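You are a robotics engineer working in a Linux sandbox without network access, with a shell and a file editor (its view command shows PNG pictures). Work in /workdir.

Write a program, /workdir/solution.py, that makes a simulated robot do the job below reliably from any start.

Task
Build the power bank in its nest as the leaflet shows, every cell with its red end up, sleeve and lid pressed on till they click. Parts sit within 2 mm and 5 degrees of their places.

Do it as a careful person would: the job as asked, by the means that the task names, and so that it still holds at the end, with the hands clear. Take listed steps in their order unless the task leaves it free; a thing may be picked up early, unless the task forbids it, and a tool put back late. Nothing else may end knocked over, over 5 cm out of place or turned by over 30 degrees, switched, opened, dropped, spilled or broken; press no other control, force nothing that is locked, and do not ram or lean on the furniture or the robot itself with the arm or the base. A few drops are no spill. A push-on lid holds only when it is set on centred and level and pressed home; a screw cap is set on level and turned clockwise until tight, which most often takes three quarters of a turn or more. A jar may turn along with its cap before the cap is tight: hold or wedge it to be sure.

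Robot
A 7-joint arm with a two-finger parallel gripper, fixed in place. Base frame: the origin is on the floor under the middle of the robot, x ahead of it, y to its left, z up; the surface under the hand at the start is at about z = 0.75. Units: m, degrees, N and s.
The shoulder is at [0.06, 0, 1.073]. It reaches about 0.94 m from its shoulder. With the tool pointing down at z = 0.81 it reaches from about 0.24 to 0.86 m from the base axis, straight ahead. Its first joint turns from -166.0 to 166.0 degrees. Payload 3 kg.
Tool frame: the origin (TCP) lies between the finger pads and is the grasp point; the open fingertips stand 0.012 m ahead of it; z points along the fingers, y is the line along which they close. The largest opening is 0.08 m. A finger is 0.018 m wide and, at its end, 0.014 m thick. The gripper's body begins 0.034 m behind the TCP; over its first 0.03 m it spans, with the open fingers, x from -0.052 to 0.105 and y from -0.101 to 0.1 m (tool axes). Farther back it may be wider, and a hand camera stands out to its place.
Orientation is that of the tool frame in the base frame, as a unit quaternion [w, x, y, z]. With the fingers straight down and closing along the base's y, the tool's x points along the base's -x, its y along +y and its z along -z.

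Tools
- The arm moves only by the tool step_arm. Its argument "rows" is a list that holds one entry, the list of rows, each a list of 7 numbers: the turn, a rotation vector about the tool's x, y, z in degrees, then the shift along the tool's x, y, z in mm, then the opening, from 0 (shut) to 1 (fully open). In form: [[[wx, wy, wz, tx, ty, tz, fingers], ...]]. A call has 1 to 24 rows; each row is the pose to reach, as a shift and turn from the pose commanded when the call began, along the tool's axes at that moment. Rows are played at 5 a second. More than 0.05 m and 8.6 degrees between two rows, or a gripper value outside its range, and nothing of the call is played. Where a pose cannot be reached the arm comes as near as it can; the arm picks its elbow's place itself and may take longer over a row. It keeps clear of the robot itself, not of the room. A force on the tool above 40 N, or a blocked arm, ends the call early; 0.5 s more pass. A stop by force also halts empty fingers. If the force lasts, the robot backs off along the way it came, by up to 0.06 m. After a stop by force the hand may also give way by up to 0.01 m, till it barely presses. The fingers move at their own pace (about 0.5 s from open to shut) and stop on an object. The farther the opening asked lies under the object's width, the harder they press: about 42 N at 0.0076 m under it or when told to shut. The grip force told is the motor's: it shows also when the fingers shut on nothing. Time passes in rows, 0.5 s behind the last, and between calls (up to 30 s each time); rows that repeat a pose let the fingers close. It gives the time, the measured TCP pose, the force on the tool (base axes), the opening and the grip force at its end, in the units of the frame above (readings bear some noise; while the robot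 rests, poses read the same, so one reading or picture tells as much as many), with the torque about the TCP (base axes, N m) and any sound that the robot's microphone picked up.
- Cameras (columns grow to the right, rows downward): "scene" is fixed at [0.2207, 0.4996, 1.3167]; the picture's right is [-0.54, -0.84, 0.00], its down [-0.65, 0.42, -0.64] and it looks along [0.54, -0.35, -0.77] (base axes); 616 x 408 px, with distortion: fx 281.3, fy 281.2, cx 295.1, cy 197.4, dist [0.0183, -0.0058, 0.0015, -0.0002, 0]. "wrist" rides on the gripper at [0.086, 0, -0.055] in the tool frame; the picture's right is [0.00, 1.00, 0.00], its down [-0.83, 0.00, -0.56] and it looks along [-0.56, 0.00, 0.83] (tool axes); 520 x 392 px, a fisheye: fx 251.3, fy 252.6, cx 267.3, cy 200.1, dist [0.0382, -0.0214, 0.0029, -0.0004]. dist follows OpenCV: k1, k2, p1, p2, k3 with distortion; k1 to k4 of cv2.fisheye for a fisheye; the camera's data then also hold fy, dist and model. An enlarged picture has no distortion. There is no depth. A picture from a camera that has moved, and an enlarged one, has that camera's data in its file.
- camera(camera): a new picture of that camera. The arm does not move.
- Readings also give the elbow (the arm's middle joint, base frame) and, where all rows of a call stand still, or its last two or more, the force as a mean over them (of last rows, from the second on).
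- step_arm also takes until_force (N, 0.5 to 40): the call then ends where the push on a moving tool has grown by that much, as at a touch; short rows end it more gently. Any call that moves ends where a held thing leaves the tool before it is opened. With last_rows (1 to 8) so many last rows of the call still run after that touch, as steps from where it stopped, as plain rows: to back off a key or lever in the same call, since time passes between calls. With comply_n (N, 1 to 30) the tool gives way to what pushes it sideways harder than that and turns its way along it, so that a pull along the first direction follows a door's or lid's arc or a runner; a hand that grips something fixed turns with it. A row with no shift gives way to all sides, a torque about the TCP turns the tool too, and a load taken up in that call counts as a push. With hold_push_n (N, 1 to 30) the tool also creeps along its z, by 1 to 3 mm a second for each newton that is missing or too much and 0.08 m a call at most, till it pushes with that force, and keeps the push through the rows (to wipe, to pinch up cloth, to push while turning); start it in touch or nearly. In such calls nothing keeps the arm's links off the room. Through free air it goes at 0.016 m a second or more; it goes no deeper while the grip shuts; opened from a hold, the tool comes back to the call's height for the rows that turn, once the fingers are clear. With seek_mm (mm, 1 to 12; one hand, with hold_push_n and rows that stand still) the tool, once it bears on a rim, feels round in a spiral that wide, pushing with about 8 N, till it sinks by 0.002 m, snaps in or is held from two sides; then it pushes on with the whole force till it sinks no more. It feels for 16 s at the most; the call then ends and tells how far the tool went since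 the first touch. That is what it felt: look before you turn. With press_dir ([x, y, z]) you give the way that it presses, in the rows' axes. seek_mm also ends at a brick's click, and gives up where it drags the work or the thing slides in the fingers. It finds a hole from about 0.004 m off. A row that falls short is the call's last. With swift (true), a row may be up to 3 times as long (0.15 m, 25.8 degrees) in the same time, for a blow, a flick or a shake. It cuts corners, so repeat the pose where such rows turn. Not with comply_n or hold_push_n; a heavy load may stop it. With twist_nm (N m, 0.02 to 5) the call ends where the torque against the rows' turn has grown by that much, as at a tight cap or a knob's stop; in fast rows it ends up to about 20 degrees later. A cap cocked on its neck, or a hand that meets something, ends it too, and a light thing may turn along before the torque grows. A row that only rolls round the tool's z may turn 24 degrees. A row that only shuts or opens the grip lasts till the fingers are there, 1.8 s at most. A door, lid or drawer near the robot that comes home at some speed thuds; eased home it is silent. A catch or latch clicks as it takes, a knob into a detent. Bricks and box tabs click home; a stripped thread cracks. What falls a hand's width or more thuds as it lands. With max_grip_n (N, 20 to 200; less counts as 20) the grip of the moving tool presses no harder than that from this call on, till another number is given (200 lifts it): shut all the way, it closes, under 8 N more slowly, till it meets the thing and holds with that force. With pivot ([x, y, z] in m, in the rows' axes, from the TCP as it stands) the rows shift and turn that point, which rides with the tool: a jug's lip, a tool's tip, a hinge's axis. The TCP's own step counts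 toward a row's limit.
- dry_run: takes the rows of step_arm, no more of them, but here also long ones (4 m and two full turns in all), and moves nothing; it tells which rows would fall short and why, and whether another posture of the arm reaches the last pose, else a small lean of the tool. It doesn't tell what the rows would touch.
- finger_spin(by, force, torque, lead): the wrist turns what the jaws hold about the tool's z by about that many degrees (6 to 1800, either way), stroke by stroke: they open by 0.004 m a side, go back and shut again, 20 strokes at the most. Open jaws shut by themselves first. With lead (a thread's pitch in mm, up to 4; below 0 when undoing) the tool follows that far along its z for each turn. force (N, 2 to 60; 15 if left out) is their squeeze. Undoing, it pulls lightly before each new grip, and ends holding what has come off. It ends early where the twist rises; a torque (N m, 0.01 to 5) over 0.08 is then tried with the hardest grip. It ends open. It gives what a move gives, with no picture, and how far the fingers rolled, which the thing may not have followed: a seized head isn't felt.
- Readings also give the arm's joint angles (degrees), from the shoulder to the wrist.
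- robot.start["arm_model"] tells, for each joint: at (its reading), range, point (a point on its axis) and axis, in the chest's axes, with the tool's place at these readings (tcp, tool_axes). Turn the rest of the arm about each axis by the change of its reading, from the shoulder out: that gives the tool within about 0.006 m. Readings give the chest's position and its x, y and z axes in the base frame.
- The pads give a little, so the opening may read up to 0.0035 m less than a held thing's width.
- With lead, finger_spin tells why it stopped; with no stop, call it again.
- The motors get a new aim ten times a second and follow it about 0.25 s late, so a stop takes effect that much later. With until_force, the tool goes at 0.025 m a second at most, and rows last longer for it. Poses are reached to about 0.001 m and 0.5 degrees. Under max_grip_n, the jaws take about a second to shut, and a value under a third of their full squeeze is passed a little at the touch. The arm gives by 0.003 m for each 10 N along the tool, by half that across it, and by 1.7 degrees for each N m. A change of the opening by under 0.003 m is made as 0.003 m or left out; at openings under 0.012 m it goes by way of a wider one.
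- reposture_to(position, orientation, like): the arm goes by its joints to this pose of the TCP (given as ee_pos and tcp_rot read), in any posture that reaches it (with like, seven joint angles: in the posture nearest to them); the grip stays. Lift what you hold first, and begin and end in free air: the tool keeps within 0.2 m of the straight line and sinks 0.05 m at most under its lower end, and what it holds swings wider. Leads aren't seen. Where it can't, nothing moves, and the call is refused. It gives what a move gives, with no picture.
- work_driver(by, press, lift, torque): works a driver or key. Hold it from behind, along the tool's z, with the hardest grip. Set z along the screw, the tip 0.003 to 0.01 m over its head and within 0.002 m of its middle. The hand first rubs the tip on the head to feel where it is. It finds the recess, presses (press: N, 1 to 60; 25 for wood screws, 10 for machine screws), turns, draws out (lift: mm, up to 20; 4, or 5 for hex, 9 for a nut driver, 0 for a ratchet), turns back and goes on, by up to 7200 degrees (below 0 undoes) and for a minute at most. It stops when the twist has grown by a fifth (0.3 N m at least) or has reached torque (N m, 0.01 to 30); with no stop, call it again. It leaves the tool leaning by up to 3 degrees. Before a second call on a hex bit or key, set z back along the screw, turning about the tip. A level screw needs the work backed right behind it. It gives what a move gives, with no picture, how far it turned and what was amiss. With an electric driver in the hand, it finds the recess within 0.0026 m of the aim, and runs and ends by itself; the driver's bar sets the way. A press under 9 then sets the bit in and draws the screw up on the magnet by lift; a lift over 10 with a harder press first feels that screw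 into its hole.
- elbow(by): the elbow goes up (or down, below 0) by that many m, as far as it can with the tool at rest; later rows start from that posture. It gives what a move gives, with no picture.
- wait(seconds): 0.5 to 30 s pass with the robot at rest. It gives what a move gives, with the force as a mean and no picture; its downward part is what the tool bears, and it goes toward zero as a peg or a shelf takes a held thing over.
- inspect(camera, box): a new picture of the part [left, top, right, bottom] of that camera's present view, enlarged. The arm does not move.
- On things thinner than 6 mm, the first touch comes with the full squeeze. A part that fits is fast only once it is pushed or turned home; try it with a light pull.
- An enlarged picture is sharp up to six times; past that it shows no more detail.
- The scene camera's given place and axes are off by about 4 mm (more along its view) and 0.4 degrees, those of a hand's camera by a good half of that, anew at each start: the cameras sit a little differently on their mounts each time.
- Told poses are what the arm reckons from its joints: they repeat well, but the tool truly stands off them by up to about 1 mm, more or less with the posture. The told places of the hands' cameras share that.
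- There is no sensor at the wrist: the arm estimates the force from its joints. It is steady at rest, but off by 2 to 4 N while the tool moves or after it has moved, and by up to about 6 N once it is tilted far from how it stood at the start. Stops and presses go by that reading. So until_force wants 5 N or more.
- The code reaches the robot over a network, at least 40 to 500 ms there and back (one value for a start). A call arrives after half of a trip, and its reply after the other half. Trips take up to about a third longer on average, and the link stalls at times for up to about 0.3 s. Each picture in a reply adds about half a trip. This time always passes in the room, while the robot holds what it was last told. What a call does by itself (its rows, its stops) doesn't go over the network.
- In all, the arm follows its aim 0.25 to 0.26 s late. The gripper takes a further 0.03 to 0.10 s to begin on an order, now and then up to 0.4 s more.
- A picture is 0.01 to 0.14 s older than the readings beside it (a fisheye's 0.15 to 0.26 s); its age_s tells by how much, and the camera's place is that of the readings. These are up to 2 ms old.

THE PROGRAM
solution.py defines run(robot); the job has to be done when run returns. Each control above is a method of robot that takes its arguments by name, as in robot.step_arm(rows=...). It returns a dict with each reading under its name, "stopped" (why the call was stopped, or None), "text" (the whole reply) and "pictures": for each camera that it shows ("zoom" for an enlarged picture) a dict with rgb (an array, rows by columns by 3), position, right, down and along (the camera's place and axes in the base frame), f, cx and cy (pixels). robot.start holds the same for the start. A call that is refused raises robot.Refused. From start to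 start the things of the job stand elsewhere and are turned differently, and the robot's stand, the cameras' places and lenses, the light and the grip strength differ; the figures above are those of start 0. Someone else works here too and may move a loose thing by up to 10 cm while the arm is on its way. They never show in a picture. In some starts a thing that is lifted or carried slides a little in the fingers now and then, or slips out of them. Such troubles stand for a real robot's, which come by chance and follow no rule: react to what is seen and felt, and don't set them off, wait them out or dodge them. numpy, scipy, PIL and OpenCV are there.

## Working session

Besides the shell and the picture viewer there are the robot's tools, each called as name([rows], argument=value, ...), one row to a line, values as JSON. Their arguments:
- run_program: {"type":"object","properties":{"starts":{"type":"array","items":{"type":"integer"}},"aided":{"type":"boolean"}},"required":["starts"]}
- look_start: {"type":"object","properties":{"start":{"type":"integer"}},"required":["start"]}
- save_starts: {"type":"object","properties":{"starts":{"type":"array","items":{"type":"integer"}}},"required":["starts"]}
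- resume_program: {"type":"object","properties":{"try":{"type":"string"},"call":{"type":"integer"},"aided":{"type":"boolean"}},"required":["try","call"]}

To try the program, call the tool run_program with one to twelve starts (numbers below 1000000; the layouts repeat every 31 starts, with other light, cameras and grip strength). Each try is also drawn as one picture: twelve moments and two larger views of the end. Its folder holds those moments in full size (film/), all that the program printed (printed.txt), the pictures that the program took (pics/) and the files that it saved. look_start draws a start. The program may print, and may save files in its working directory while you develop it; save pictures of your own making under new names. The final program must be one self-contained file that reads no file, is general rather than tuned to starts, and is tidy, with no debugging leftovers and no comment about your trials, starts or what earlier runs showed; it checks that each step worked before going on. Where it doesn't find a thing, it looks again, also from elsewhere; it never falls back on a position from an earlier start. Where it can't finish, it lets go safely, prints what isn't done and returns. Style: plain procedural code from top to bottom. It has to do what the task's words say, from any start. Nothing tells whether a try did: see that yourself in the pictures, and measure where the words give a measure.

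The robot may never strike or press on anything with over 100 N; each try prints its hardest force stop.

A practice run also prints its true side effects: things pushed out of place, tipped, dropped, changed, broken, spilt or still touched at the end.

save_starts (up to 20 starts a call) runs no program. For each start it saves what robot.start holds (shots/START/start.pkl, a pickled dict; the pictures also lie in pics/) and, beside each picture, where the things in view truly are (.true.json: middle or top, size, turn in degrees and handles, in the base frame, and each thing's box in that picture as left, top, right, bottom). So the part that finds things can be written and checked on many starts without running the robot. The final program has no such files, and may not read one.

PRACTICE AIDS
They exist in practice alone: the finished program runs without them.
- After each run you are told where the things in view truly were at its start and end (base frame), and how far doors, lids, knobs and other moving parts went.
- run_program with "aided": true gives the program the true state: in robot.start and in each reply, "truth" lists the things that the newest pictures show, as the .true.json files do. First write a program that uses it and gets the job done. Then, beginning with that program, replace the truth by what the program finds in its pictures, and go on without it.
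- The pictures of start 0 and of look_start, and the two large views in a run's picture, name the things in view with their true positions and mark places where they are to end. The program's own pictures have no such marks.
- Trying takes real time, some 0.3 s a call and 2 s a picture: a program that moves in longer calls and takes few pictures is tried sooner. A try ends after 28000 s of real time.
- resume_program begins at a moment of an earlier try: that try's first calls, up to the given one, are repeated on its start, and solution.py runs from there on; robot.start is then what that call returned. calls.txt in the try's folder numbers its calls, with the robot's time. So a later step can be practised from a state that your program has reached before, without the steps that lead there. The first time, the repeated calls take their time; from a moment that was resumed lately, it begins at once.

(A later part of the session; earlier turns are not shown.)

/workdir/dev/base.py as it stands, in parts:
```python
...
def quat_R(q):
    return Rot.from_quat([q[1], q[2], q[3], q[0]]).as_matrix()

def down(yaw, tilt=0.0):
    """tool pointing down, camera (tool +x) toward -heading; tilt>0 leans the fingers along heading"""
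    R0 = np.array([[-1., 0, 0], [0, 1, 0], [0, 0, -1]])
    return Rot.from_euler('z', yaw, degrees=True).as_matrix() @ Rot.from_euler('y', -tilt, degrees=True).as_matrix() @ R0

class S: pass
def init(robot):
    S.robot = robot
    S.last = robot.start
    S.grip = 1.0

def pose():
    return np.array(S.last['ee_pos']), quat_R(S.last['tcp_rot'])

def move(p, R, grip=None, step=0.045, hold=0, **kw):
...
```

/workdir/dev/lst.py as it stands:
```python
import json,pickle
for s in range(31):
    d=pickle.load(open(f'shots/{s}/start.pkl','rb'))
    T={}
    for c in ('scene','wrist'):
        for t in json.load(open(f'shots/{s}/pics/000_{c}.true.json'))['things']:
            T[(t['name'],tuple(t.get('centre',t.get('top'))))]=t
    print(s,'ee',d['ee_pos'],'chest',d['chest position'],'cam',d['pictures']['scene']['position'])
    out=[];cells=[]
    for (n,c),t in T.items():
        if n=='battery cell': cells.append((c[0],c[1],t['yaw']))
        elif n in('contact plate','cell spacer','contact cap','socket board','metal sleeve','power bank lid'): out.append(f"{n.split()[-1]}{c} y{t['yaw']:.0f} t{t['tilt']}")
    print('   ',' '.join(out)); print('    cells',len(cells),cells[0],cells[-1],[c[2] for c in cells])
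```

View /workdir/runs/003_start0/film.png

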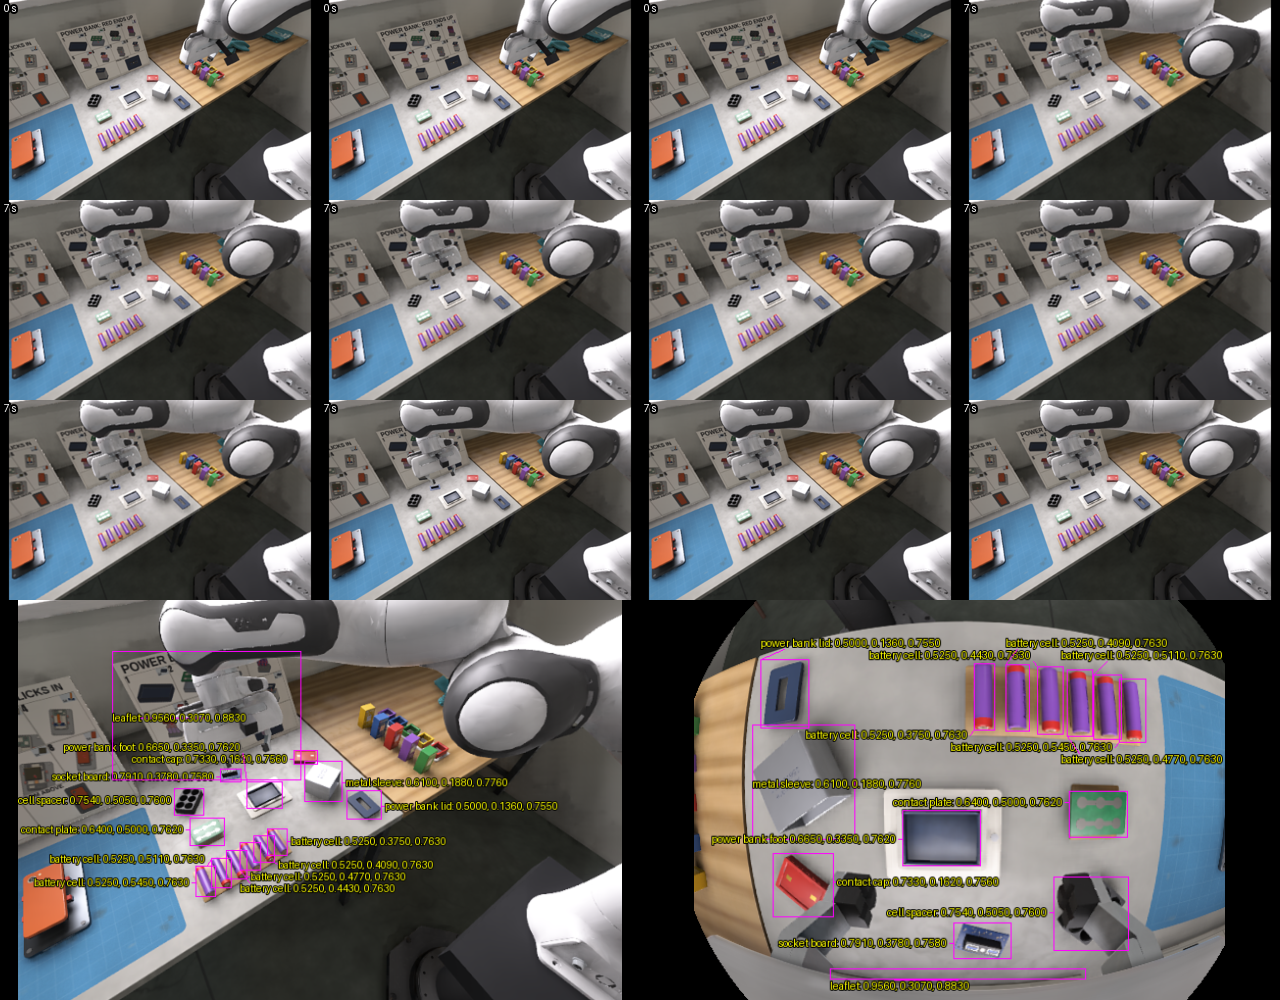

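View /workdir/runs/003_start0/pics/001_zoom.png

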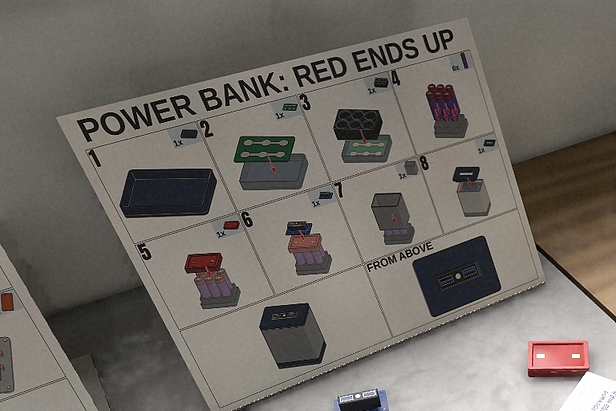

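View /workdir/runs/003_start0/pics/006_zoom.png

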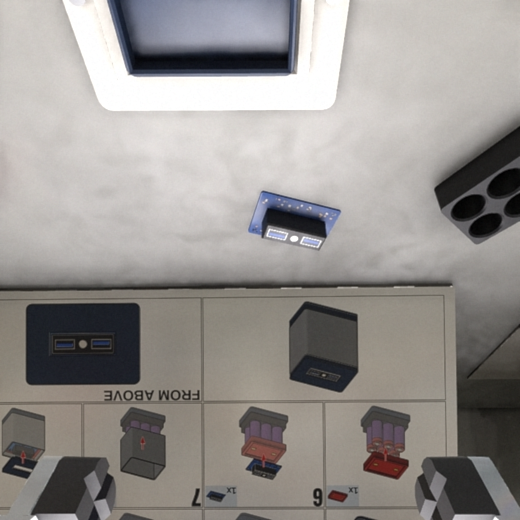

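View /workdir/runs/003_start0/pics/002_zoom.png

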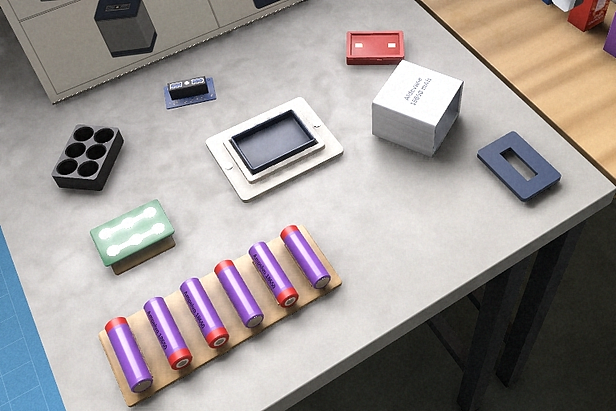

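```bash
cd /workdir && cat >> dev/base.py <<'E'

def project(cam, P):
    P = np.atleast_2d(P) - np.array(cam['position'])
    x, y, z = P @ np.array(cam['right']), P @ np.array(cam['down']), P @ np.array(cam['along'])
    d = cam.get('dist'); model = cam.get('model')
    if model == 'fisheye':
        r = np.hypot(x, y) + 1e-12; t = np.arctan2(r, z)
        td = t * (1 + d[0] * t**2 + d[1] * t**4 + d[2] * t**6 + d[3] * t**8)
        a, b = td * x / r, td * y / r
    else:
        a, b = x / z, y / z
        if d is not None:
            r2 = a * a + b * b; k = 1 + d[0] * r2 + d[1] * r2**2 + d[4] * r2**3
            a, b = a * k + 2 * d[2] * a * b + d[3] * (r2 + 2 * a * a), b * k + d[2] * (r2 + 2 * b * b) + 2 * d[3] * a * b
    return np.stack([cam['cx'] + cam['f'] * a, cam['cy'] + cam.get('fy', cam['f']) * b], -1)

def wrist_cam():
    p, R = pose()
    c0 = S.robot.start['pictures']['wrist']; p0 = np.array(S.robot.start['ee_pos']); R0 = quat_R(S.robot.start['tcp_rot'])
    c = {k: v for k, v in c0.items() if k != 'rgb'}
    M = R @ R0.T
    c['position'] = p + M @ (c0['position'] - p0)
    for k in ('right', 'down', 'along'): c[k] = M @ c0[k]
    return c

def zoom(name, P, rad):
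    cam = wrist_cam() if name == 'wrist' else S.robot.start['pictures']['scene']
    u = project(cam, P)[0]; h = cam['f'] * rad / np.linalg.norm(np.array(P) - cam['position'])
    W, H = (520, 392) if name == 'wrist' else (616, 408)
    box = [int(max(0, u[0] - h)), int(max(0, u[1] - h)), int(min(W, u[0] + h)), int(min(H, u[1] + h))]
    return S.robot.inspect(camera=name, box=box)['pictures']['zoom']

CAM = np.array([0.086, 0, -0.055]); CAM_AX = np.array([-0.5644, 0, 0.8255])
def view_pose(P, R, dist, axis=CAM_AX):
    return np.array(P) - R @ (CAM + axis / np.linalg.norm(axis) * dist)
E
cat dev/base.py > solution.py; cat >> solution.py <<'E'

def run(robot):
    init(robot)
    for b in ([115,60,215,126],[185,40,285,106],[130,95,230,161],[200,70,300,136]):
        robot.inspect(camera='scene', box=b)
    things = dict(foot=[0.665, 0.335, 0.762], plate=[0.64, 0.5, 0.762], spacer=[0.754, 0.505, 0.76], board=[0.791, 0.378, 0.758], cap=[0.733, 0.162, 0.756], sleeve=[0.61, 0.188, 0.776], lid=[0.5, 0.136, 0.755], cell=[0.525,0.392,0.763])
    for n, P in things.items():
        zoom('scene', P, 0.06)
    for n, P in things.items():
        R = down(0, 0)
        p = np.array(P) + [0.02, 0, 0.11]
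        p[0] = min(p[0], 0.74)
        move(p + [0,0,0.03], R); move(p, R, hold=2)
        zoom('wrist', P, 0.06)
E
```

```text
(no output)
```

run_program(starts=[0], aided=true)

```text
start 0: the program ran to its end; ended at 28 s after 36 calls; force stops 0; side effects: none; picture: runs/004_start0/film.png
truly, at the start (base frame, m): contact plate middle [0.64, 0.5, 0.762], turned -90.0 degrees; cell spacer middle [0.754, 0.505, 0.76], turned -39.0 degrees; battery cell middle [0.525, 0.545, 0.763], turned -90.0 degrees; battery cell middle [0.525, 0.511, 0.763], turned -90.0 degrees; battery cell middle [0.525, 0.477, 0.763], turned -90.0 degrees; battery cell middle [0.525, 0.443, 0.763], turned -90.0 degrees; battery cell middle [0.525, 0.409, 0.763], turned -90.0 degrees; battery cell middle [0.525, 0.375, 0.763], turned -90.0 degrees; contact cap middle [0.733, 0.162, 0.756], turned -122.0 degrees; socket board middle [0.791, 0.378, 0.758], turned 73.0 degrees; metal sleeve middle [0.61, 0.188, 0.776], turned 119.0 degrees; power bank lid middle [0.5, 0.136, 0.755], turned 1.0 degrees; charger box middle [0.51, -0.093, 0.786], turned -87.0 degrees; charger box middle [0.572, -0.093, 0.786], turned -83.0 degrees; charger box middle [0.634, -0.093, 0.786], turned -86.0 degrees; charger box middle [0.696, -0.093, 0.786], turned -93.0 degrees
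truly, at the end (base frame, m): contact plate middle [0.64, 0.5, 0.762], turned -90.0 degrees; cell spacer middle [0.754, 0.505, 0.76], turned -39.0 degrees; battery cell middle [0.525, 0.545, 0.763], turned -90.0 degrees; battery cell middle [0.525, 0.511, 0.763], turned -90.0 degrees; battery cell middle [0.525, 0.477, 0.763], turned -90.0 degrees; battery cell middle [0.525, 0.443, 0.763], turned -90.0 degrees; battery cell middle [0.525, 0.409, 0.763], turned -90.0 degrees; battery cell middle [0.525, 0.375, 0.763], turned -90.0 degrees; contact cap middle [0.733, 0.162, 0.756], turned -122.0 degrees; socket board middle [0.791, 0.378, 0.758], turned 73.0 degrees; metal sleeve middle [0.61, 0.188, 0.776], turned 119.0 degrees; power bank lid middle [0.5, 0.136, 0.755], turned 1.0 degrees; power bank foot middle [0.665, 0.335, 0.762], turned -90.0 degrees; leaflet middle [0.956, 0.307, 0.883], turned -89.0 degrees; phone back middle [0.65, 0.806, 0.786], turned -90.0 degrees; phone chassis middle [0.65, 0.806, 0.782], turned -90.0 degrees
```

```bash
cd /workdir && cat > dev/mont.py <<'E'
import sys,cv2,numpy as np
def mont(files,out,cols=2,size=600,rot=False):
    ims=[]
    for f in files:
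        im=cv2.imread(f) if isinstance(f,str) else f
        if rot: im=im[::-1,::-1].copy()
        s=size/max(im.shape[:2]); im=cv2.resize(im,None,fx=s,fy=s,interpolation=cv2.INTER_AREA if s<1 else cv2.INTER_CUBIC)
        if isinstance(f,str): cv2.putText(im,f.split('/')[-1][:-4] if 'shots' not in f else f.split('/')[1],(3,12),0,0.45,(0,255,255),1)
        ims.append(im)
    h=max(i.shape[0] for i in ims); w=max(i.shape[1] for i in ims)
    rows=(len(ims)+cols-1)//cols
    M=np.zeros((rows*h,cols*w,3),np.uint8)
    for k,i in enumerate(ims): M[k//cols*h:k//cols*h+i.shape[0],k%cols*w:k%cols*w+i.shape[1]]=i
    cv2.imwrite(out,M)
if __name__=='__main__':
    mont(sys.argv[4:],sys.argv[1],int(sys.argv[2]),int(sys.argv[3]))
E
ls runs/004_start0/pics/*.png; P=runs/004_start0/pics; python3 dev/mont.py pics/a.png 2 640 $P/00[1-4]_zoom.png;  python3 dev/mont.py pics/b.png 4 400 $(ls $P/*zoom.png | sed -n 5,12p); python3 dev/mont.py pics/c.png 4 400 $(ls $P/*zoom.png | sed -n 13,20p)
```

```text
runs/004_start0/pics/000_scene.png
runs/004_start0/pics/000_wrist.png
runs/004_start0/pics/001_zoom.png
runs/004_start0/pics/002_zoom.png
runs/004_start0/pics/003_zoom.png
runs/004_start0/pics/004_zoom.png
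runs/004_start0/pics/005_zoom.png
runs/004_start0/pics/006_zoom.png
runs/004_start0/pics/007_zoom.png
runs/004_start0/pics/008_zoom.png
runs/004_start0/pics/009_zoom.png
runs/004_start0/pics/010_zoom.png
runs/004_start0/pics/011_zoom.png
runs/004_start0/pics/012_zoom.png
runs/004_start0/pics/016_zoom.png
runs/004_start0/pics/019_zoom.png
runs/004_start0/pics/023_zoom.png
runs/004_start0/pics/026_zoom.png
runs/004_start0/pics/030_zoom.png
runs/004_start0/pics/033_zoom.png
runs/004_start0/pics/037_zoom.png
runs/004_start0/pics/040_zoom.png
```

View /workdir/pics/a.png

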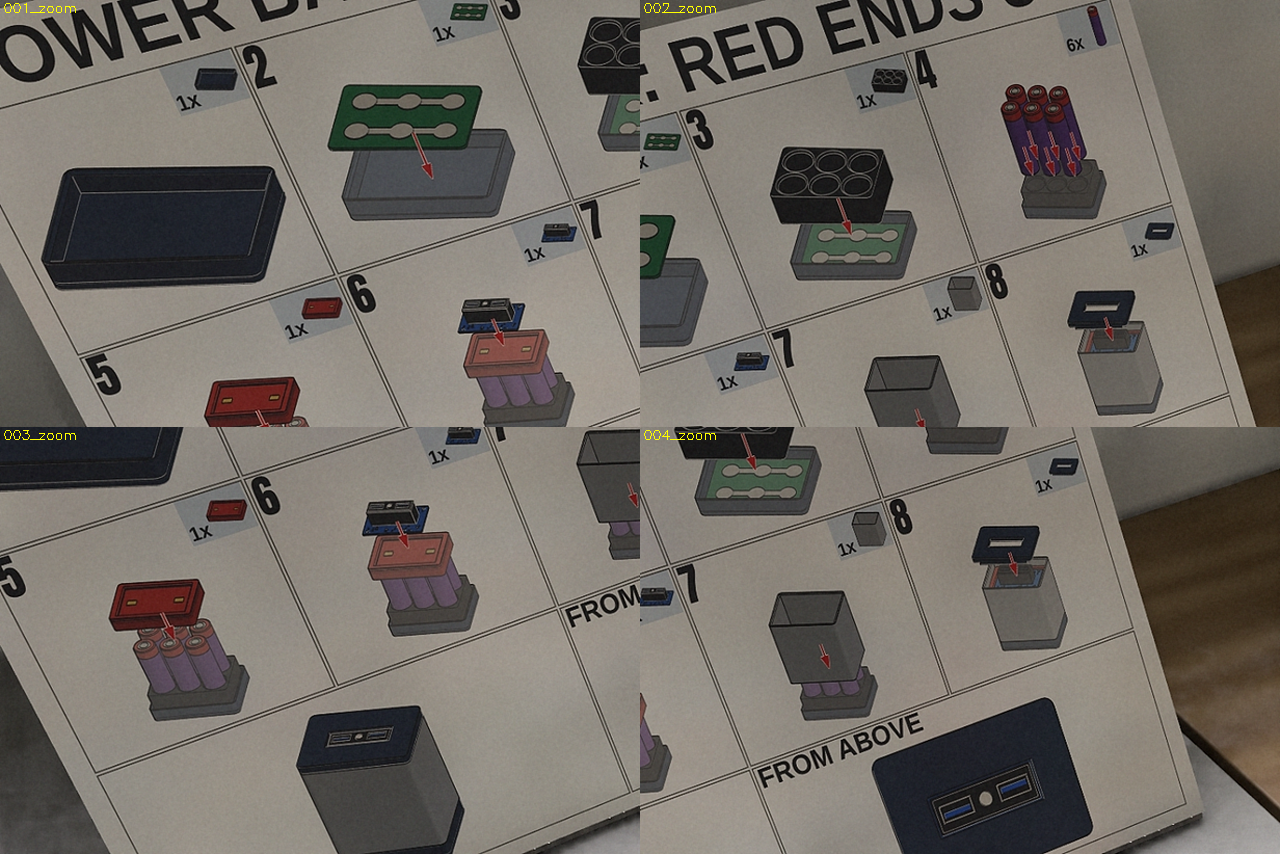

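View /workdir/pics/b.png

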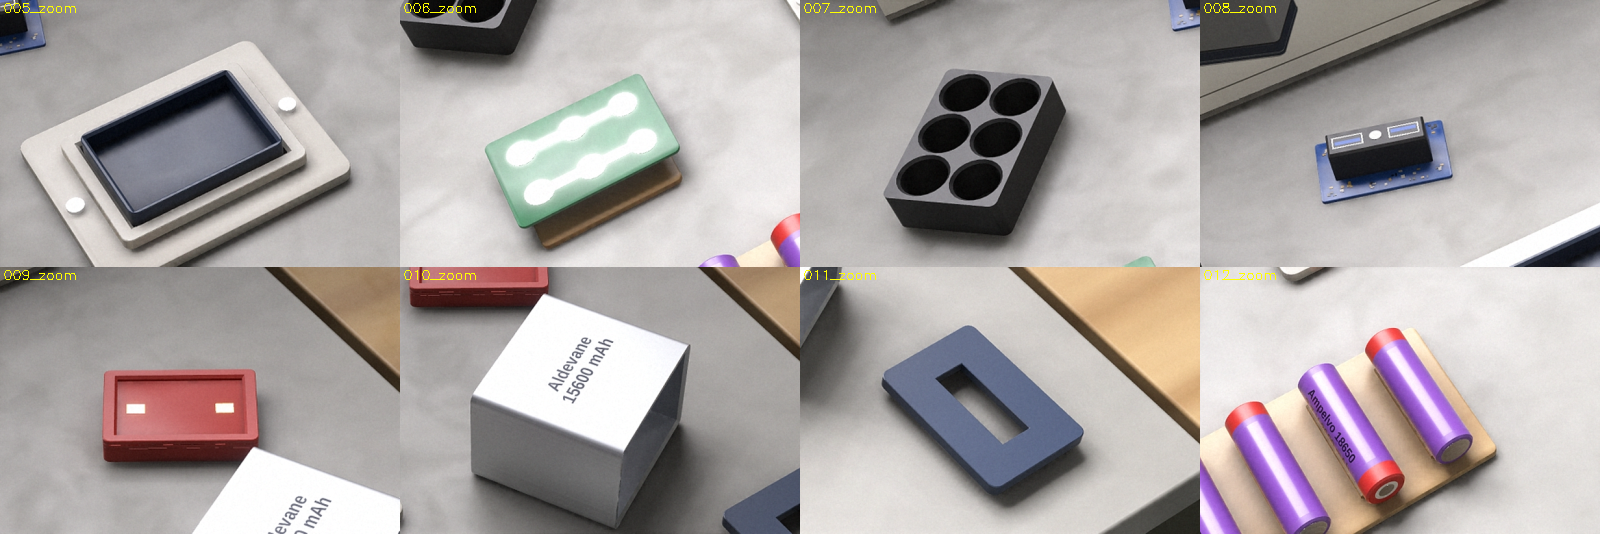

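View /workdir/pics/c.png

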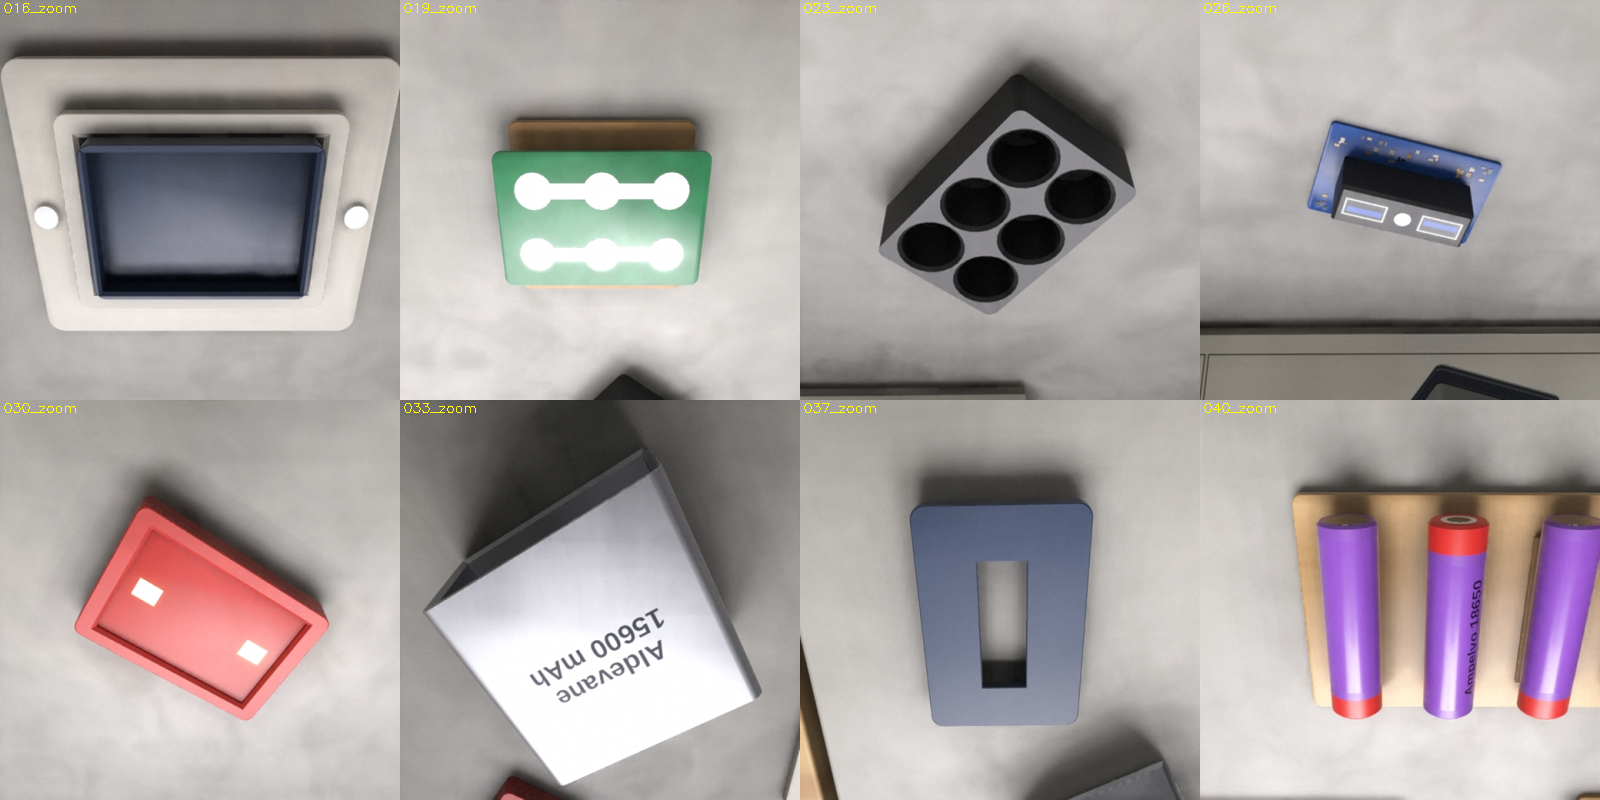

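```bash
cd /workdir && python3 dev/mont.py pics/a.png 4 460 $(for s in 1 2 3 4 5 6 7 8 9 10 12 14 21 25 28 30; do echo shots/$s/pics/000_scene.png; done); python3 - <<'E'
import json,collections
names=collections.Counter(); sizes=collections.defaultdict(set)
for s in range(31):
    for c in ('scene','wrist'):
        for t in json.load(open(f'shots/{s}/pics/000_{c}.true.json'))['things']:
            names[t['name']]+=1; sizes[t['name']].add((tuple(t['size']),tuple(t['foot_top_z'])))
for n in names: print(n,names[n],list(sizes[n])[:5])
E
```

```text
contact plate 62 [((0.069, 0.047, 0.002), (0.761, 0.763))]
cell spacer 62 [((0.069, 0.047, 0.02), (0.75, 0.77))]
battery cell 372 [((0.018, 0.018, 0.065), (0.754, 0.773)), ((0.018, 0.018, 0.065), (0.753, 0.774))]
contact cap 62 [((0.069, 0.047, 0.012), (0.75, 0.762))]
socket board 62 [((0.056, 0.036, 0.017), (0.75, 0.767))]
metal sleeve 62 [((0.075, 0.053, 0.072), (0.75, 0.803)), ((0.075, 0.053, 0.072), (0.75, 0.822))]
power bank lid 62 [((0.075, 0.053, 0.011), (0.75, 0.761))]
charger box 98 [((0.038, 0.028, 0.072), (0.75, 0.822))]
power bank foot 28 [((0.075, 0.053, 0.012), (0.756, 0.768))]
```

View /workdir/pics/a.png

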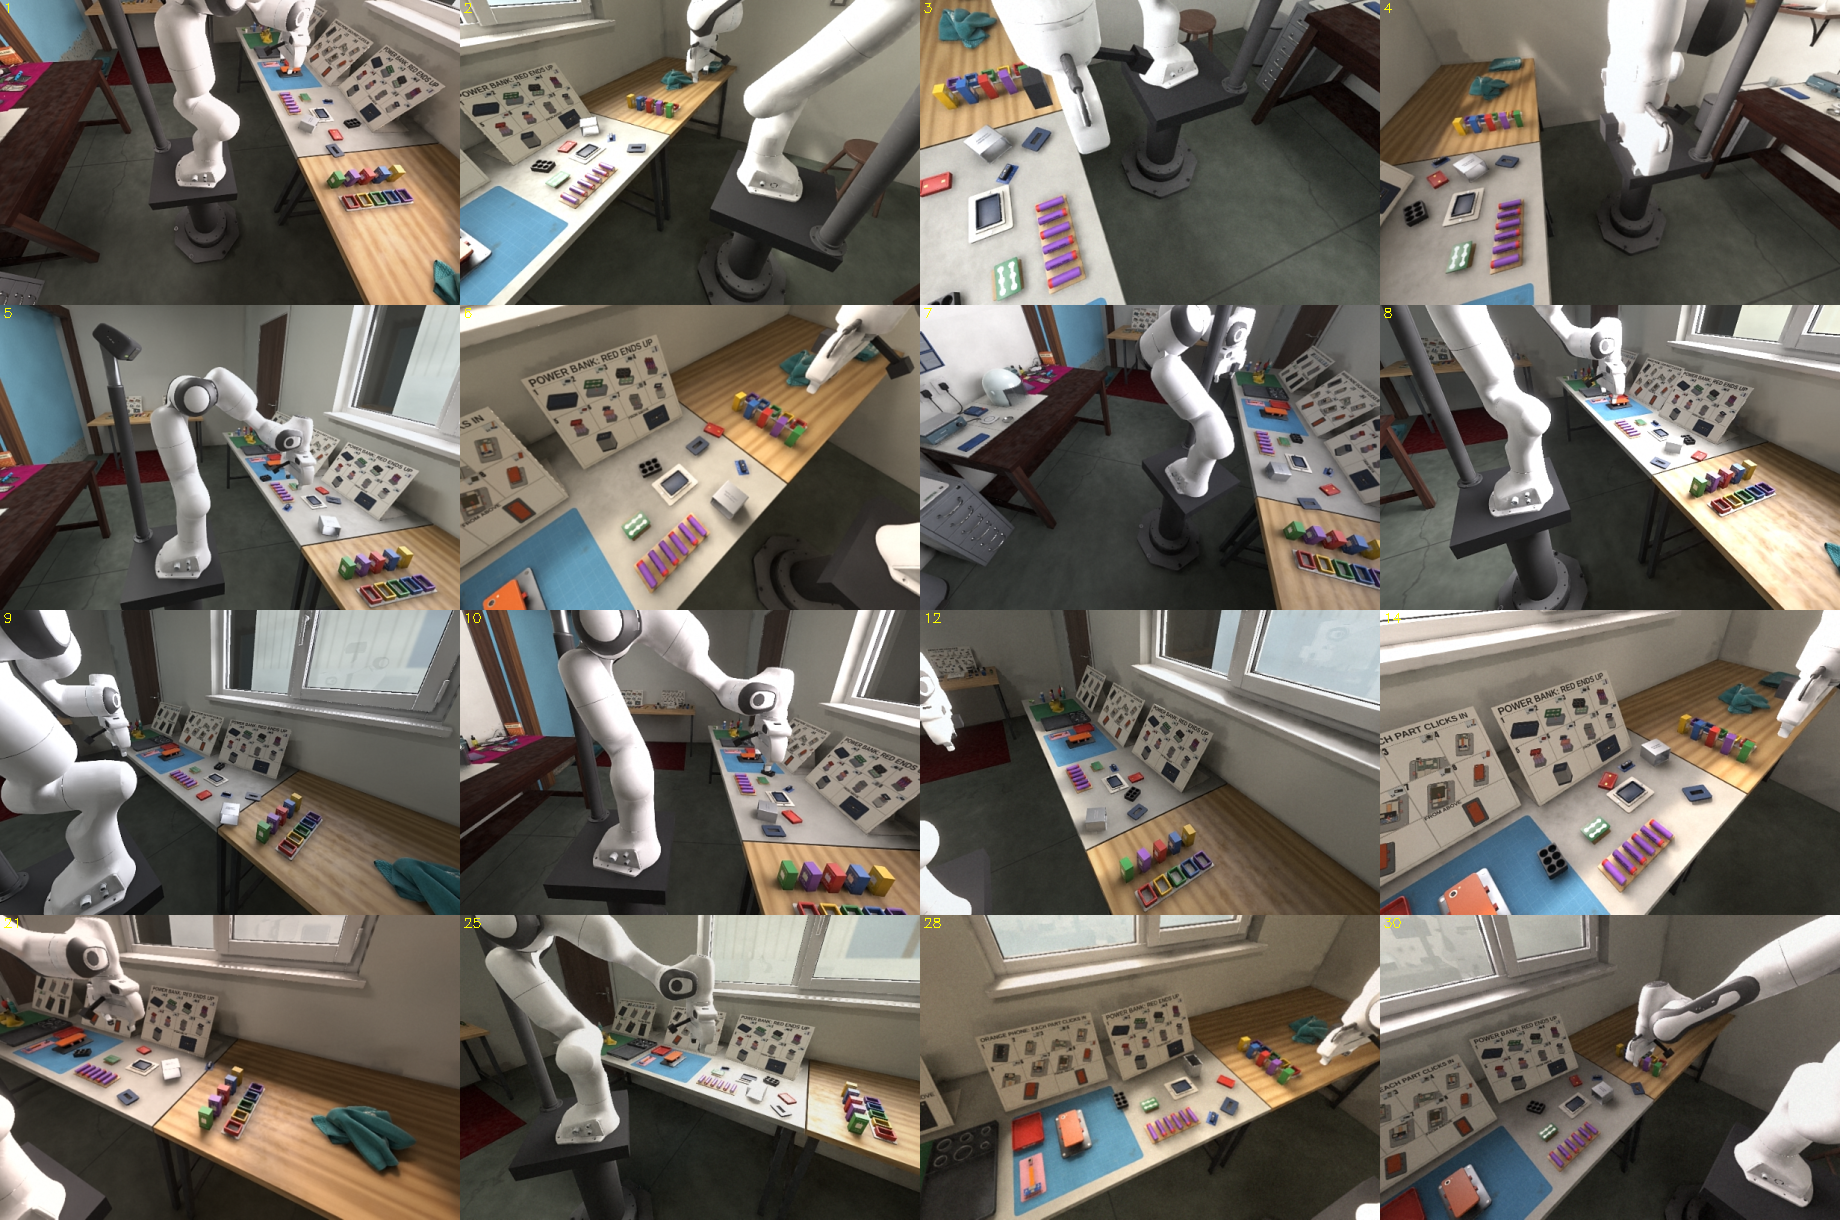

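```bash
cd /workdir
cat dev/base.py > solution.py; cat >> solution.py <<'E'

def show(tag, r):
    print(tag, r['ee_pos'], r['tcp_rot'], r['contact_force'], r['opening'], r['grasp_force'], r['stopped'])

def run(robot):
    init(robot)
    sc = robot.start['pictures']['scene']
    P = sc['position'] + 0.33 * sc['along']
    # tool z along picture's down
    z = sc['down']; 
    z = np.array([0.35,0.55,-0.0]); z = -sc['right']*0.9 + sc['down']*0.436; z /= np.linalg.norm(z)
    y = np.cross(z, sc['along']); x = np.cross(y, z)
    R1 = np.stack([x, y, z], 1)
    print(R1)
    show('a', move(P, down(0), grip=0.25))
    r = move(P, R1, hold=2); print(r['text'])
    zoom('scene', P - 0.01 * z, 0.05); zoom('scene', P - 0.06 * z, 0.16)
    R2 = R1 @ Rot.from_euler('z', -90, degrees=True).as_matrix()
    r = move(P, R2, hold=2); print(r['text'])
    zoom('scene', P - 0.01 * z, 0.05); zoom('scene', P - 0.06 * z, 0.16)
    show('a', move(P, down(0), grip=1))
    for name, c, yaw, top in (('cap', [0.733, 0.162], 58, 0.762), ('lid', [0.5, 0.136], 1, 0.761), ('spacer', [0.754, 0.505], -39, 0.77))[:2]:
        R = down(yaw)
        show(name, move([*c, 0.9], R, grip=0.85))
        show(name, move([*c, top + 0.025], R, hold=2))
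        show(name, move([*c, top + 0.004], R, step=0.005, hold=2))
        show(name, move([*c, top + 0.004], R, grip=0, hold=4))
        show(name, move([*c, 0.9], R, step=0.02))
        robot.camera(camera='wrist')
        zoom('wrist', pose()[0], 0.05)
        show(name, move(P, down(0)))
        z3 = -sc['right'] * 0.8 - sc['along'] * 0.6; y3 = np.cross(z3, sc['along']); y3 /= np.linalg.norm(y3)
        move(P, R1, hold=2); zoom('scene', P, 0.05)
        r = move(P, np.stack([np.cross(y3, z3), y3, z3], 1), hold=2); show(name, r); zoom('scene', P, 0.05)
        move(P, down(0)); move([*c, 0.9], R); move([*c, top + 0.02], R)
        r = move([*c, top], R, step=0.002, until_force=6); print(r['text'])
        show(name, move(*pose(), grip=0.85, hold=3))
        show(name, move([*c, 0.9], R))
    move([0.665, 0.335, 0.85], down(90), hold=2)
    for d in ([0,0,0], [.2,0,0], [.2,0,0], [.2,0,0], [-.2,0,0], [-.2,0,0], [-.2,0,0], [0,.3,0], [0,.3,0], [0,-.3,0], [0,-.3,0], [0,0,.3], [0,0,.3], [0,0,-.3], [0,0,-.3], [0,0,5], [0,0,5], [0,0,-5], [0,0,-5], [3,0,0],[-3,0,0],[0,3,0],[0,-3,0]):
        S.last = robot.step_arm(rows=[[[0,0,0,*d,0.85]]*2]); show(str(d), S.last)
    print({k: v for k, v in S.last.items() if k not in ('truth', 'text')})
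E
```

```text
(no output)
```

run_program(starts=[0], aided=true)

```text
start 0: the program ran to its end; ended at 107 s after 68 calls; force stops 0; side effects: none; picture: runs/005_start0/film.png
truly, at the start (base frame, m): contact plate middle [0.64, 0.5, 0.762], turned -90.0 degrees; cell spacer middle [0.754, 0.505, 0.76], turned -39.0 degrees; battery cell middle [0.525, 0.545, 0.763], turned -90.0 degrees; battery cell middle [0.525, 0.511, 0.763], turned -90.0 degrees; battery cell middle [0.525, 0.477, 0.763], turned -90.0 degrees; battery cell middle [0.525, 0.443, 0.763], turned -90.0 degrees; battery cell middle [0.525, 0.409, 0.763], turned -90.0 degrees; battery cell middle [0.525, 0.375, 0.763], turned -90.0 degrees; contact cap middle [0.733, 0.162, 0.756], turned -122.0 degrees; socket board middle [0.791, 0.378, 0.758], turned 73.0 degrees; metal sleeve middle [0.61, 0.188, 0.776], turned 119.0 degrees; power bank lid middle [0.5, 0.136, 0.755], turned 1.0 degrees; charger box middle [0.51, -0.093, 0.786], turned -87.0 degrees; charger box middle [0.572, -0.093, 0.786], turned -83.0 degrees; charger box middle [0.634, -0.093, 0.786], turned -86.0 degrees; charger box middle [0.696, -0.093, 0.786], turned -93.0 degrees
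truly, at the end (base frame, m): contact plate middle [0.64, 0.5, 0.762], turned -90.0 degrees; cell spacer middle [0.754, 0.505, 0.76], turned -39.0 degrees; battery cell middle [0.525, 0.545, 0.763], turned -90.0 degrees; battery cell middle [0.525, 0.511, 0.763], turned -90.0 degrees; battery cell middle [0.525, 0.477, 0.763], turned -90.0 degrees; battery cell middle [0.525, 0.443, 0.763], turned -90.0 degrees; battery cell middle [0.525, 0.409, 0.763], turned -90.0 degrees; battery cell middle [0.525, 0.375, 0.763], turned -90.0 degrees; contact cap middle [0.742, 0.157, 0.756], turned -122.0 degrees; socket board middle [0.791, 0.378, 0.758], turned 73.0 degrees; metal sleeve middle [0.61, 0.188, 0.777], turned 119.0 degrees; power bank lid middle [0.503, 0.219, 0.755], turned 2.0 degrees; power bank foot middle [0.665, 0.335, 0.762], turned -90.0 degrees; leaflet middle [0.956, 0.307, 0.883], turned -89.0 degrees; charger box middle [0.696, -0.093, 0.786], turned -93.0 degrees; charger box middle [0.634, -0.093, 0.786], turned -86.0 degrees
0.6651, 0.3347, 0.848] [0.0, -0.706, 0.708, 0.001] [1.8, 1.6, 0.9] 0.068 0.2 None
[0.2, 0, 0] [0.6652, 0.334, 0.8481] [0.0, -0.706, 0.708, 0.001] [1.2, 1.7, 0.8] 0.068 0.2 None
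[-0.2, 0, 0] [0.6654, 0.3333, 0.8482] [0.0, -0.706, 0.708, 0.001] [1.5, 1.3, 1.8] 0.068 0.0 None
[-0.2, 0, 0] [0.6654, 0.3338, 0.8482] [0.0, -0.706, 0.708, 0.001] [0.3, 1.2, 0.8] 0.068 0.1 None
[-0.2, 0, 0] [0.6655, 0.3338, 0.8483] [0.0, -0.706, 0.708, 0.001] [0.3, 1.2, 0.9] 0.068 0.0 None
[0, 0.3, 0] [0.6646, 0.3343, 0.8483] [0.0, -0.706, 0.708, 0.001] [1.4, 0.9, 0.6] 0.068 0.0 None
[0, 0.3, 0] [0.6646, 0.3343, 0.8483] [0.0, -0.706, 0.708, 0.001] [1.4, 0.9, 0.6] 0.068 0.0 None
[0, -0.3, 0] [0.6646, 0.3343, 0.8483] [0.0, -0.706, 0.708, 0.001] [1.4, 0.9, 0.6] 0.068 0.0 None
[0, -0.3, 0] [0.6646, 0.3343, 0.8483] [0.0, -0.706, 0.708, 0.001] [1.4, 0.9, 0.6] 0.068 0.1 None
[0, 0, 0.3] [0.6646, 0.3343, 0.8483] [0.0, -0.706, 0.708, 0.001] [1.4, 0.9, 0.6] 0.068 0.0 None
[0, 0, 0.3] [0.6646, 0.3343, 0.8483] [0.0, -0.706, 0.708, 0.001] [1.4, 0.8, 0.7] 0.068 0.1 None
[0, 0, -0.3] [0.6646, 0.3343, 0.8483] [0.0, -0.706, 0.708, 0.001] [1.4, 0.9, 0.6] 0.068 0.0 None
[0, 0, -0.3] [0.6646, 0.3343, 0.8483] [0.0, -0.706, 0.708, 0.001] [1.4, 0.9, 0.6] 0.068 0.1 None
[0, 0, 5] [0.6652, 0.3341, 0.8431] [0.0, -0.706, 0.708, 0.001] [0.3, 0.5, -0.4] 0.068 0.0 None
[0, 0, 5] [0.6656, 0.334, 0.8383] [0.0, -0.706, 0.708, 0.001] [2.0, 0.9, 0.8] 0.068 0.1 None
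[0, 0, -5] [0.6652, 0.3342, 0.8436] [0.0, -0.706, 0.708, 0.001] [-0.4, -0.5, -0.6] 0.068 0.0 None
[0, 0, -5] [0.6652, 0.3342, 0.8488] [0.0, -0.706, 0.708, 0.001] [1.7, 1.4, -2.1] 0.068 0.2 None
[3, 0, 0] [0.6652, 0.3311, 0.8487] [0.0, -0.706, 0.708, 0.001] [1.5, 2.8, 0.5] 0.068 0.0 None
[-3, 0, 0] [0.6654, 0.3339, 0.8483] [0.0, -0.706, 0.708, 0.001] [0.5, 1.7, -1.4] 0.068 0.1 None
[0, 3, 0] [0.6624, 0.3344, 0.8483] [0.0, -0.706, 0.708, 0.001] [0.4, 1.3, -0.2] 0.068 0.1 None
[0, -3, 0] [0.6653, 0.3343, 0.8486] [0.0, -0.706, 0.708, 0.001] [1.8, 2.8, -0.9] 0.068 0.0 None
{'stopped': None, 'clock': 107.3, 'ee_pos': [0.6653, 0.3343, 0.8486], 'tcp_rot': [0.0, -0.706, 0.708, 0.001], 'contact_force': [1.8, 2.8, -0.9], 'wrist_torque': [-0.42, 0.14, 0.02], 'opening': 0.068, 'grasp_force': 0.0, 'joint angles': [53.9, 45.4, -30.2, 91.7, 27.9, 50.6, -76.7], 'elbow': [0.256, 0.1981, 1.244], "joints allow a turn about the tool's z of": [210.0, -170.0], 'chest position': [0.0, 0.0, 1.073], 'chest axes': [[1.0, 0.0, 0.0], [0.0, 1.0, 0.0], [0.0, 0.0, 1.0]], 'pictures': {}}
```

```bash
cd /workdir; grep -v "chest\|elbow\|torque\|joints allow" runs/005_start0/printed.txt | head -62 | cut -c1-200; P=runs/005_start0/pics; python3 dev/mont.py pics/a.png 2 700 $(ls $P/*zoom.png | sed -n 1,4p);  python3 dev/mont.py pics/b.png 4 440 $(ls $P/*.png | sed -n 7,14p)
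```

```text
[[ 0.53529131 -0.81854606  0.20838746]
 [-0.34743911  0.01149017  0.93763078]
 [-0.76988839 -0.57430756 -0.27825021]]
a [0.3971, 0.3844, 1.0632] [-0.001, 0.001, 1.0, 0.001] [0.9, 0.9, 0.4] 0.0199 0.0 None
clock: 10.0
ee_pos: [0.3979, 0.3851, 1.062]
tcp_rot: [-0.563, 0.671, -0.434, -0.21]
contact_force: [0.5, 4.2, 0.2]
mean force: [0.86, 3.58, 0.69]
opening: 0.0199
grasp_force: 0.0
joint angles: [12.3, -16.8, 28.8, 150.5, 123.5, 47.9, -173.8]
clock: 12.6
ee_pos: [0.3977, 0.3859, 1.0622]
tcp_rot: [-0.6, 0.789, -0.128, 0.037]
contact_force: [1.0, 5.2, 1.1]
opening: 0.0199
grasp_force: 0.1
joint angles: [-24.3, -35.2, 63.3, 153.0, 128.8, 65.2, -208.9]
out of reach, approached as far as the arm can: row 7 (row 7: the arm would meet the robot's body; short by 0.0 m and 5.0 degrees)
a [0.3978, 0.3857, 1.062] [-0.598, 0.79, -0.133, 0.035] [1.2, 5.2, 0.5] 0.08 0.1 None
cap [0.7319, 0.1603, 0.8994] [0.0, -0.483, 0.876, 0.001] [1.0, 1.0, 1.0] 0.068 0.0 None
cap [0.7319, 0.1623, 0.7871] [-0.001, -0.483, 0.876, 0.001] [0.6, 0.4, 0.1] 0.068 0.0 None
cap [0.7332, 0.1619, 0.7659] [-0.001, -0.487, 0.873, 0.002] [2.1, 1.3, -0.5] 0.068 0.0 None
cap [0.7329, 0.162, 0.7661] [0.002, -0.484, 0.875, -0.002] [0.9, 0.6, 1.5] 0.0463 41.9 None
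cap [0.7328, 0.1634, 0.8999] [0.001, -0.484, 0.875, -0.002] [0.5, 0.4, -0.5] 0.0463 42.2 None
cap [0.3982, 0.3828, 1.0638] [-0.003, 0.0, 1.0, -0.002] [1.9, 1.9, -1.2] 0.0463 41.7 None
cap [0.3977, 0.3852, 1.0629] [0.812, -0.467, 0.224, 0.268] [2.3, 5.5, 3.1] 0.0463 41.9 None
clock: 48.5
ee_pos: [0.7335, 0.1624, 0.7662]
tcp_rot: [0.002, -0.486, 0.874, -0.001]
contact_force: [0.1, 1.3, 1.6]
opening: 0.0463
grasp_force: 41.3
joint angles: [52.9, 66.6, -50.7, 86.5, 58.6, 56.0, -73.6]
stopped in row 11: the force on the tool changed by as much as was asked; the commanded pose now lies on the row's line, as far along as the tool got
cap [0.7335, 0.1624, 0.7661] [0.002, -0.486, 0.874, -0.001] [1.6, 0.3, 1.1] 0.0683 0.2 None
cap [0.7332, 0.1614, 0.9004] [-0.001, -0.483, 0.875, 0.0] [2.1, 1.4, 0.1] 0.0683 0.0 None
lid [0.4994, 0.1356, 0.9004] [0.001, -0.008, 1.0, 0.003] [1.7, 1.0, 0.3] 0.0683 0.1 None
lid [0.5, 0.1358, 0.7857] [-0.003, -0.01, 1.0, -0.001] [0.7, 0.2, 1.7] 0.0683 0.1 None
lid [0.5003, 0.1361, 0.7653] [-0.003, -0.01, 1.0, -0.001] [-1.6, 0.4, 0.8] 0.0683 0.2 None
lid [0.5, 0.1361, 0.7646] [0.003, -0.009, 1.0, -0.001] [0.9, -0.3, 0.8] 0.0 32.2 None
lid [0.499, 0.1358, 0.8998] [0.003, -0.009, 1.0, -0.001] [-0.1, 0.9, 0.5] 0.0 32.4 None
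lid [0.3987, 0.3842, 1.0646] [-0.002, 0.0, 1.0, -0.001] [2.9, 0.2, -0.3] 0.0 32.5 None
lid [0.399, 0.3847, 1.0636] [0.18, -0.213, 0.958, 0.067] [0.0, 1.9, 0.4] 0.0 32.4 None
clock: 75.8
ee_pos: [0.5002, 0.1356, 0.7622]
tcp_rot: [0.002, -0.008, 1.0, -0.002]
contact_force: [-1.7, 0.9, 1.4]
opening: 0.0
grasp_force: 32.6
joint angles: [65.0, 34.2, -39.0, 137.9, 56.9, 24.7, -24.0]
stopped in row 11: the force on the tool changed by as much as was asked; the commanded pose now lies on the row's line, as far along as the tool got
lid [0.5005, 0.1366, 0.7625] [0.002, -0.008, 1.0, -0.002] [-3.0, 0.4, 0.8] 0.068 0.0 None
lid [0.4999, 0.1356, 0.9002] [0.0, -0.009, 1.0, 0.002] [-0.8, 1.9, 0.8] 0.068 0.1 None
[0, 0, 0] [0.6651, 0.3347, 0.8481] [0.0, -0.706, 0.708, 0.001] [1.8, 1.6, 0.9] 0.068 0.0 None
[0.2, 0, 0] [0.6651, 0.3347, 0.848] [0.0, -0.706, 0.708, 0.001] [1.8, 1.6, 0.9] 0.068 0.1 None
[0.2, 0, 0] [0.6651, 0.3347, 0.848] [0.0, -0.706, 0.708, 0.001] [1.8, 1.6, 0.9] 0.068 0.2 None
[0.2, 0, 0] [0.6652, 0.334, 0.8481] [0.0, -0.706, 0.708, 0.001] [1.2, 1.7, 0.8] 0.068 0.2 None
[-0.2, 0, 0] [0.6654, 0.3333, 0.8482] [0.0, -0.706, 0.708, 0.001] [1.5, 1.3, 1.8] 0.068 0.0 None
[-0.2, 0, 0] [0.6654, 0.3338, 0.8482] [0.0, -0.706, 0.708, 0.001] [0.3, 1.2, 0.8] 0.068 0.1 None
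[-0.2, 0, 0] [0.6655, 0.3338, 0.8483] [0.0, -0.706, 0.708, 0.001] [0.3, 1.2, 0.9] 0.068 0.0 None
```

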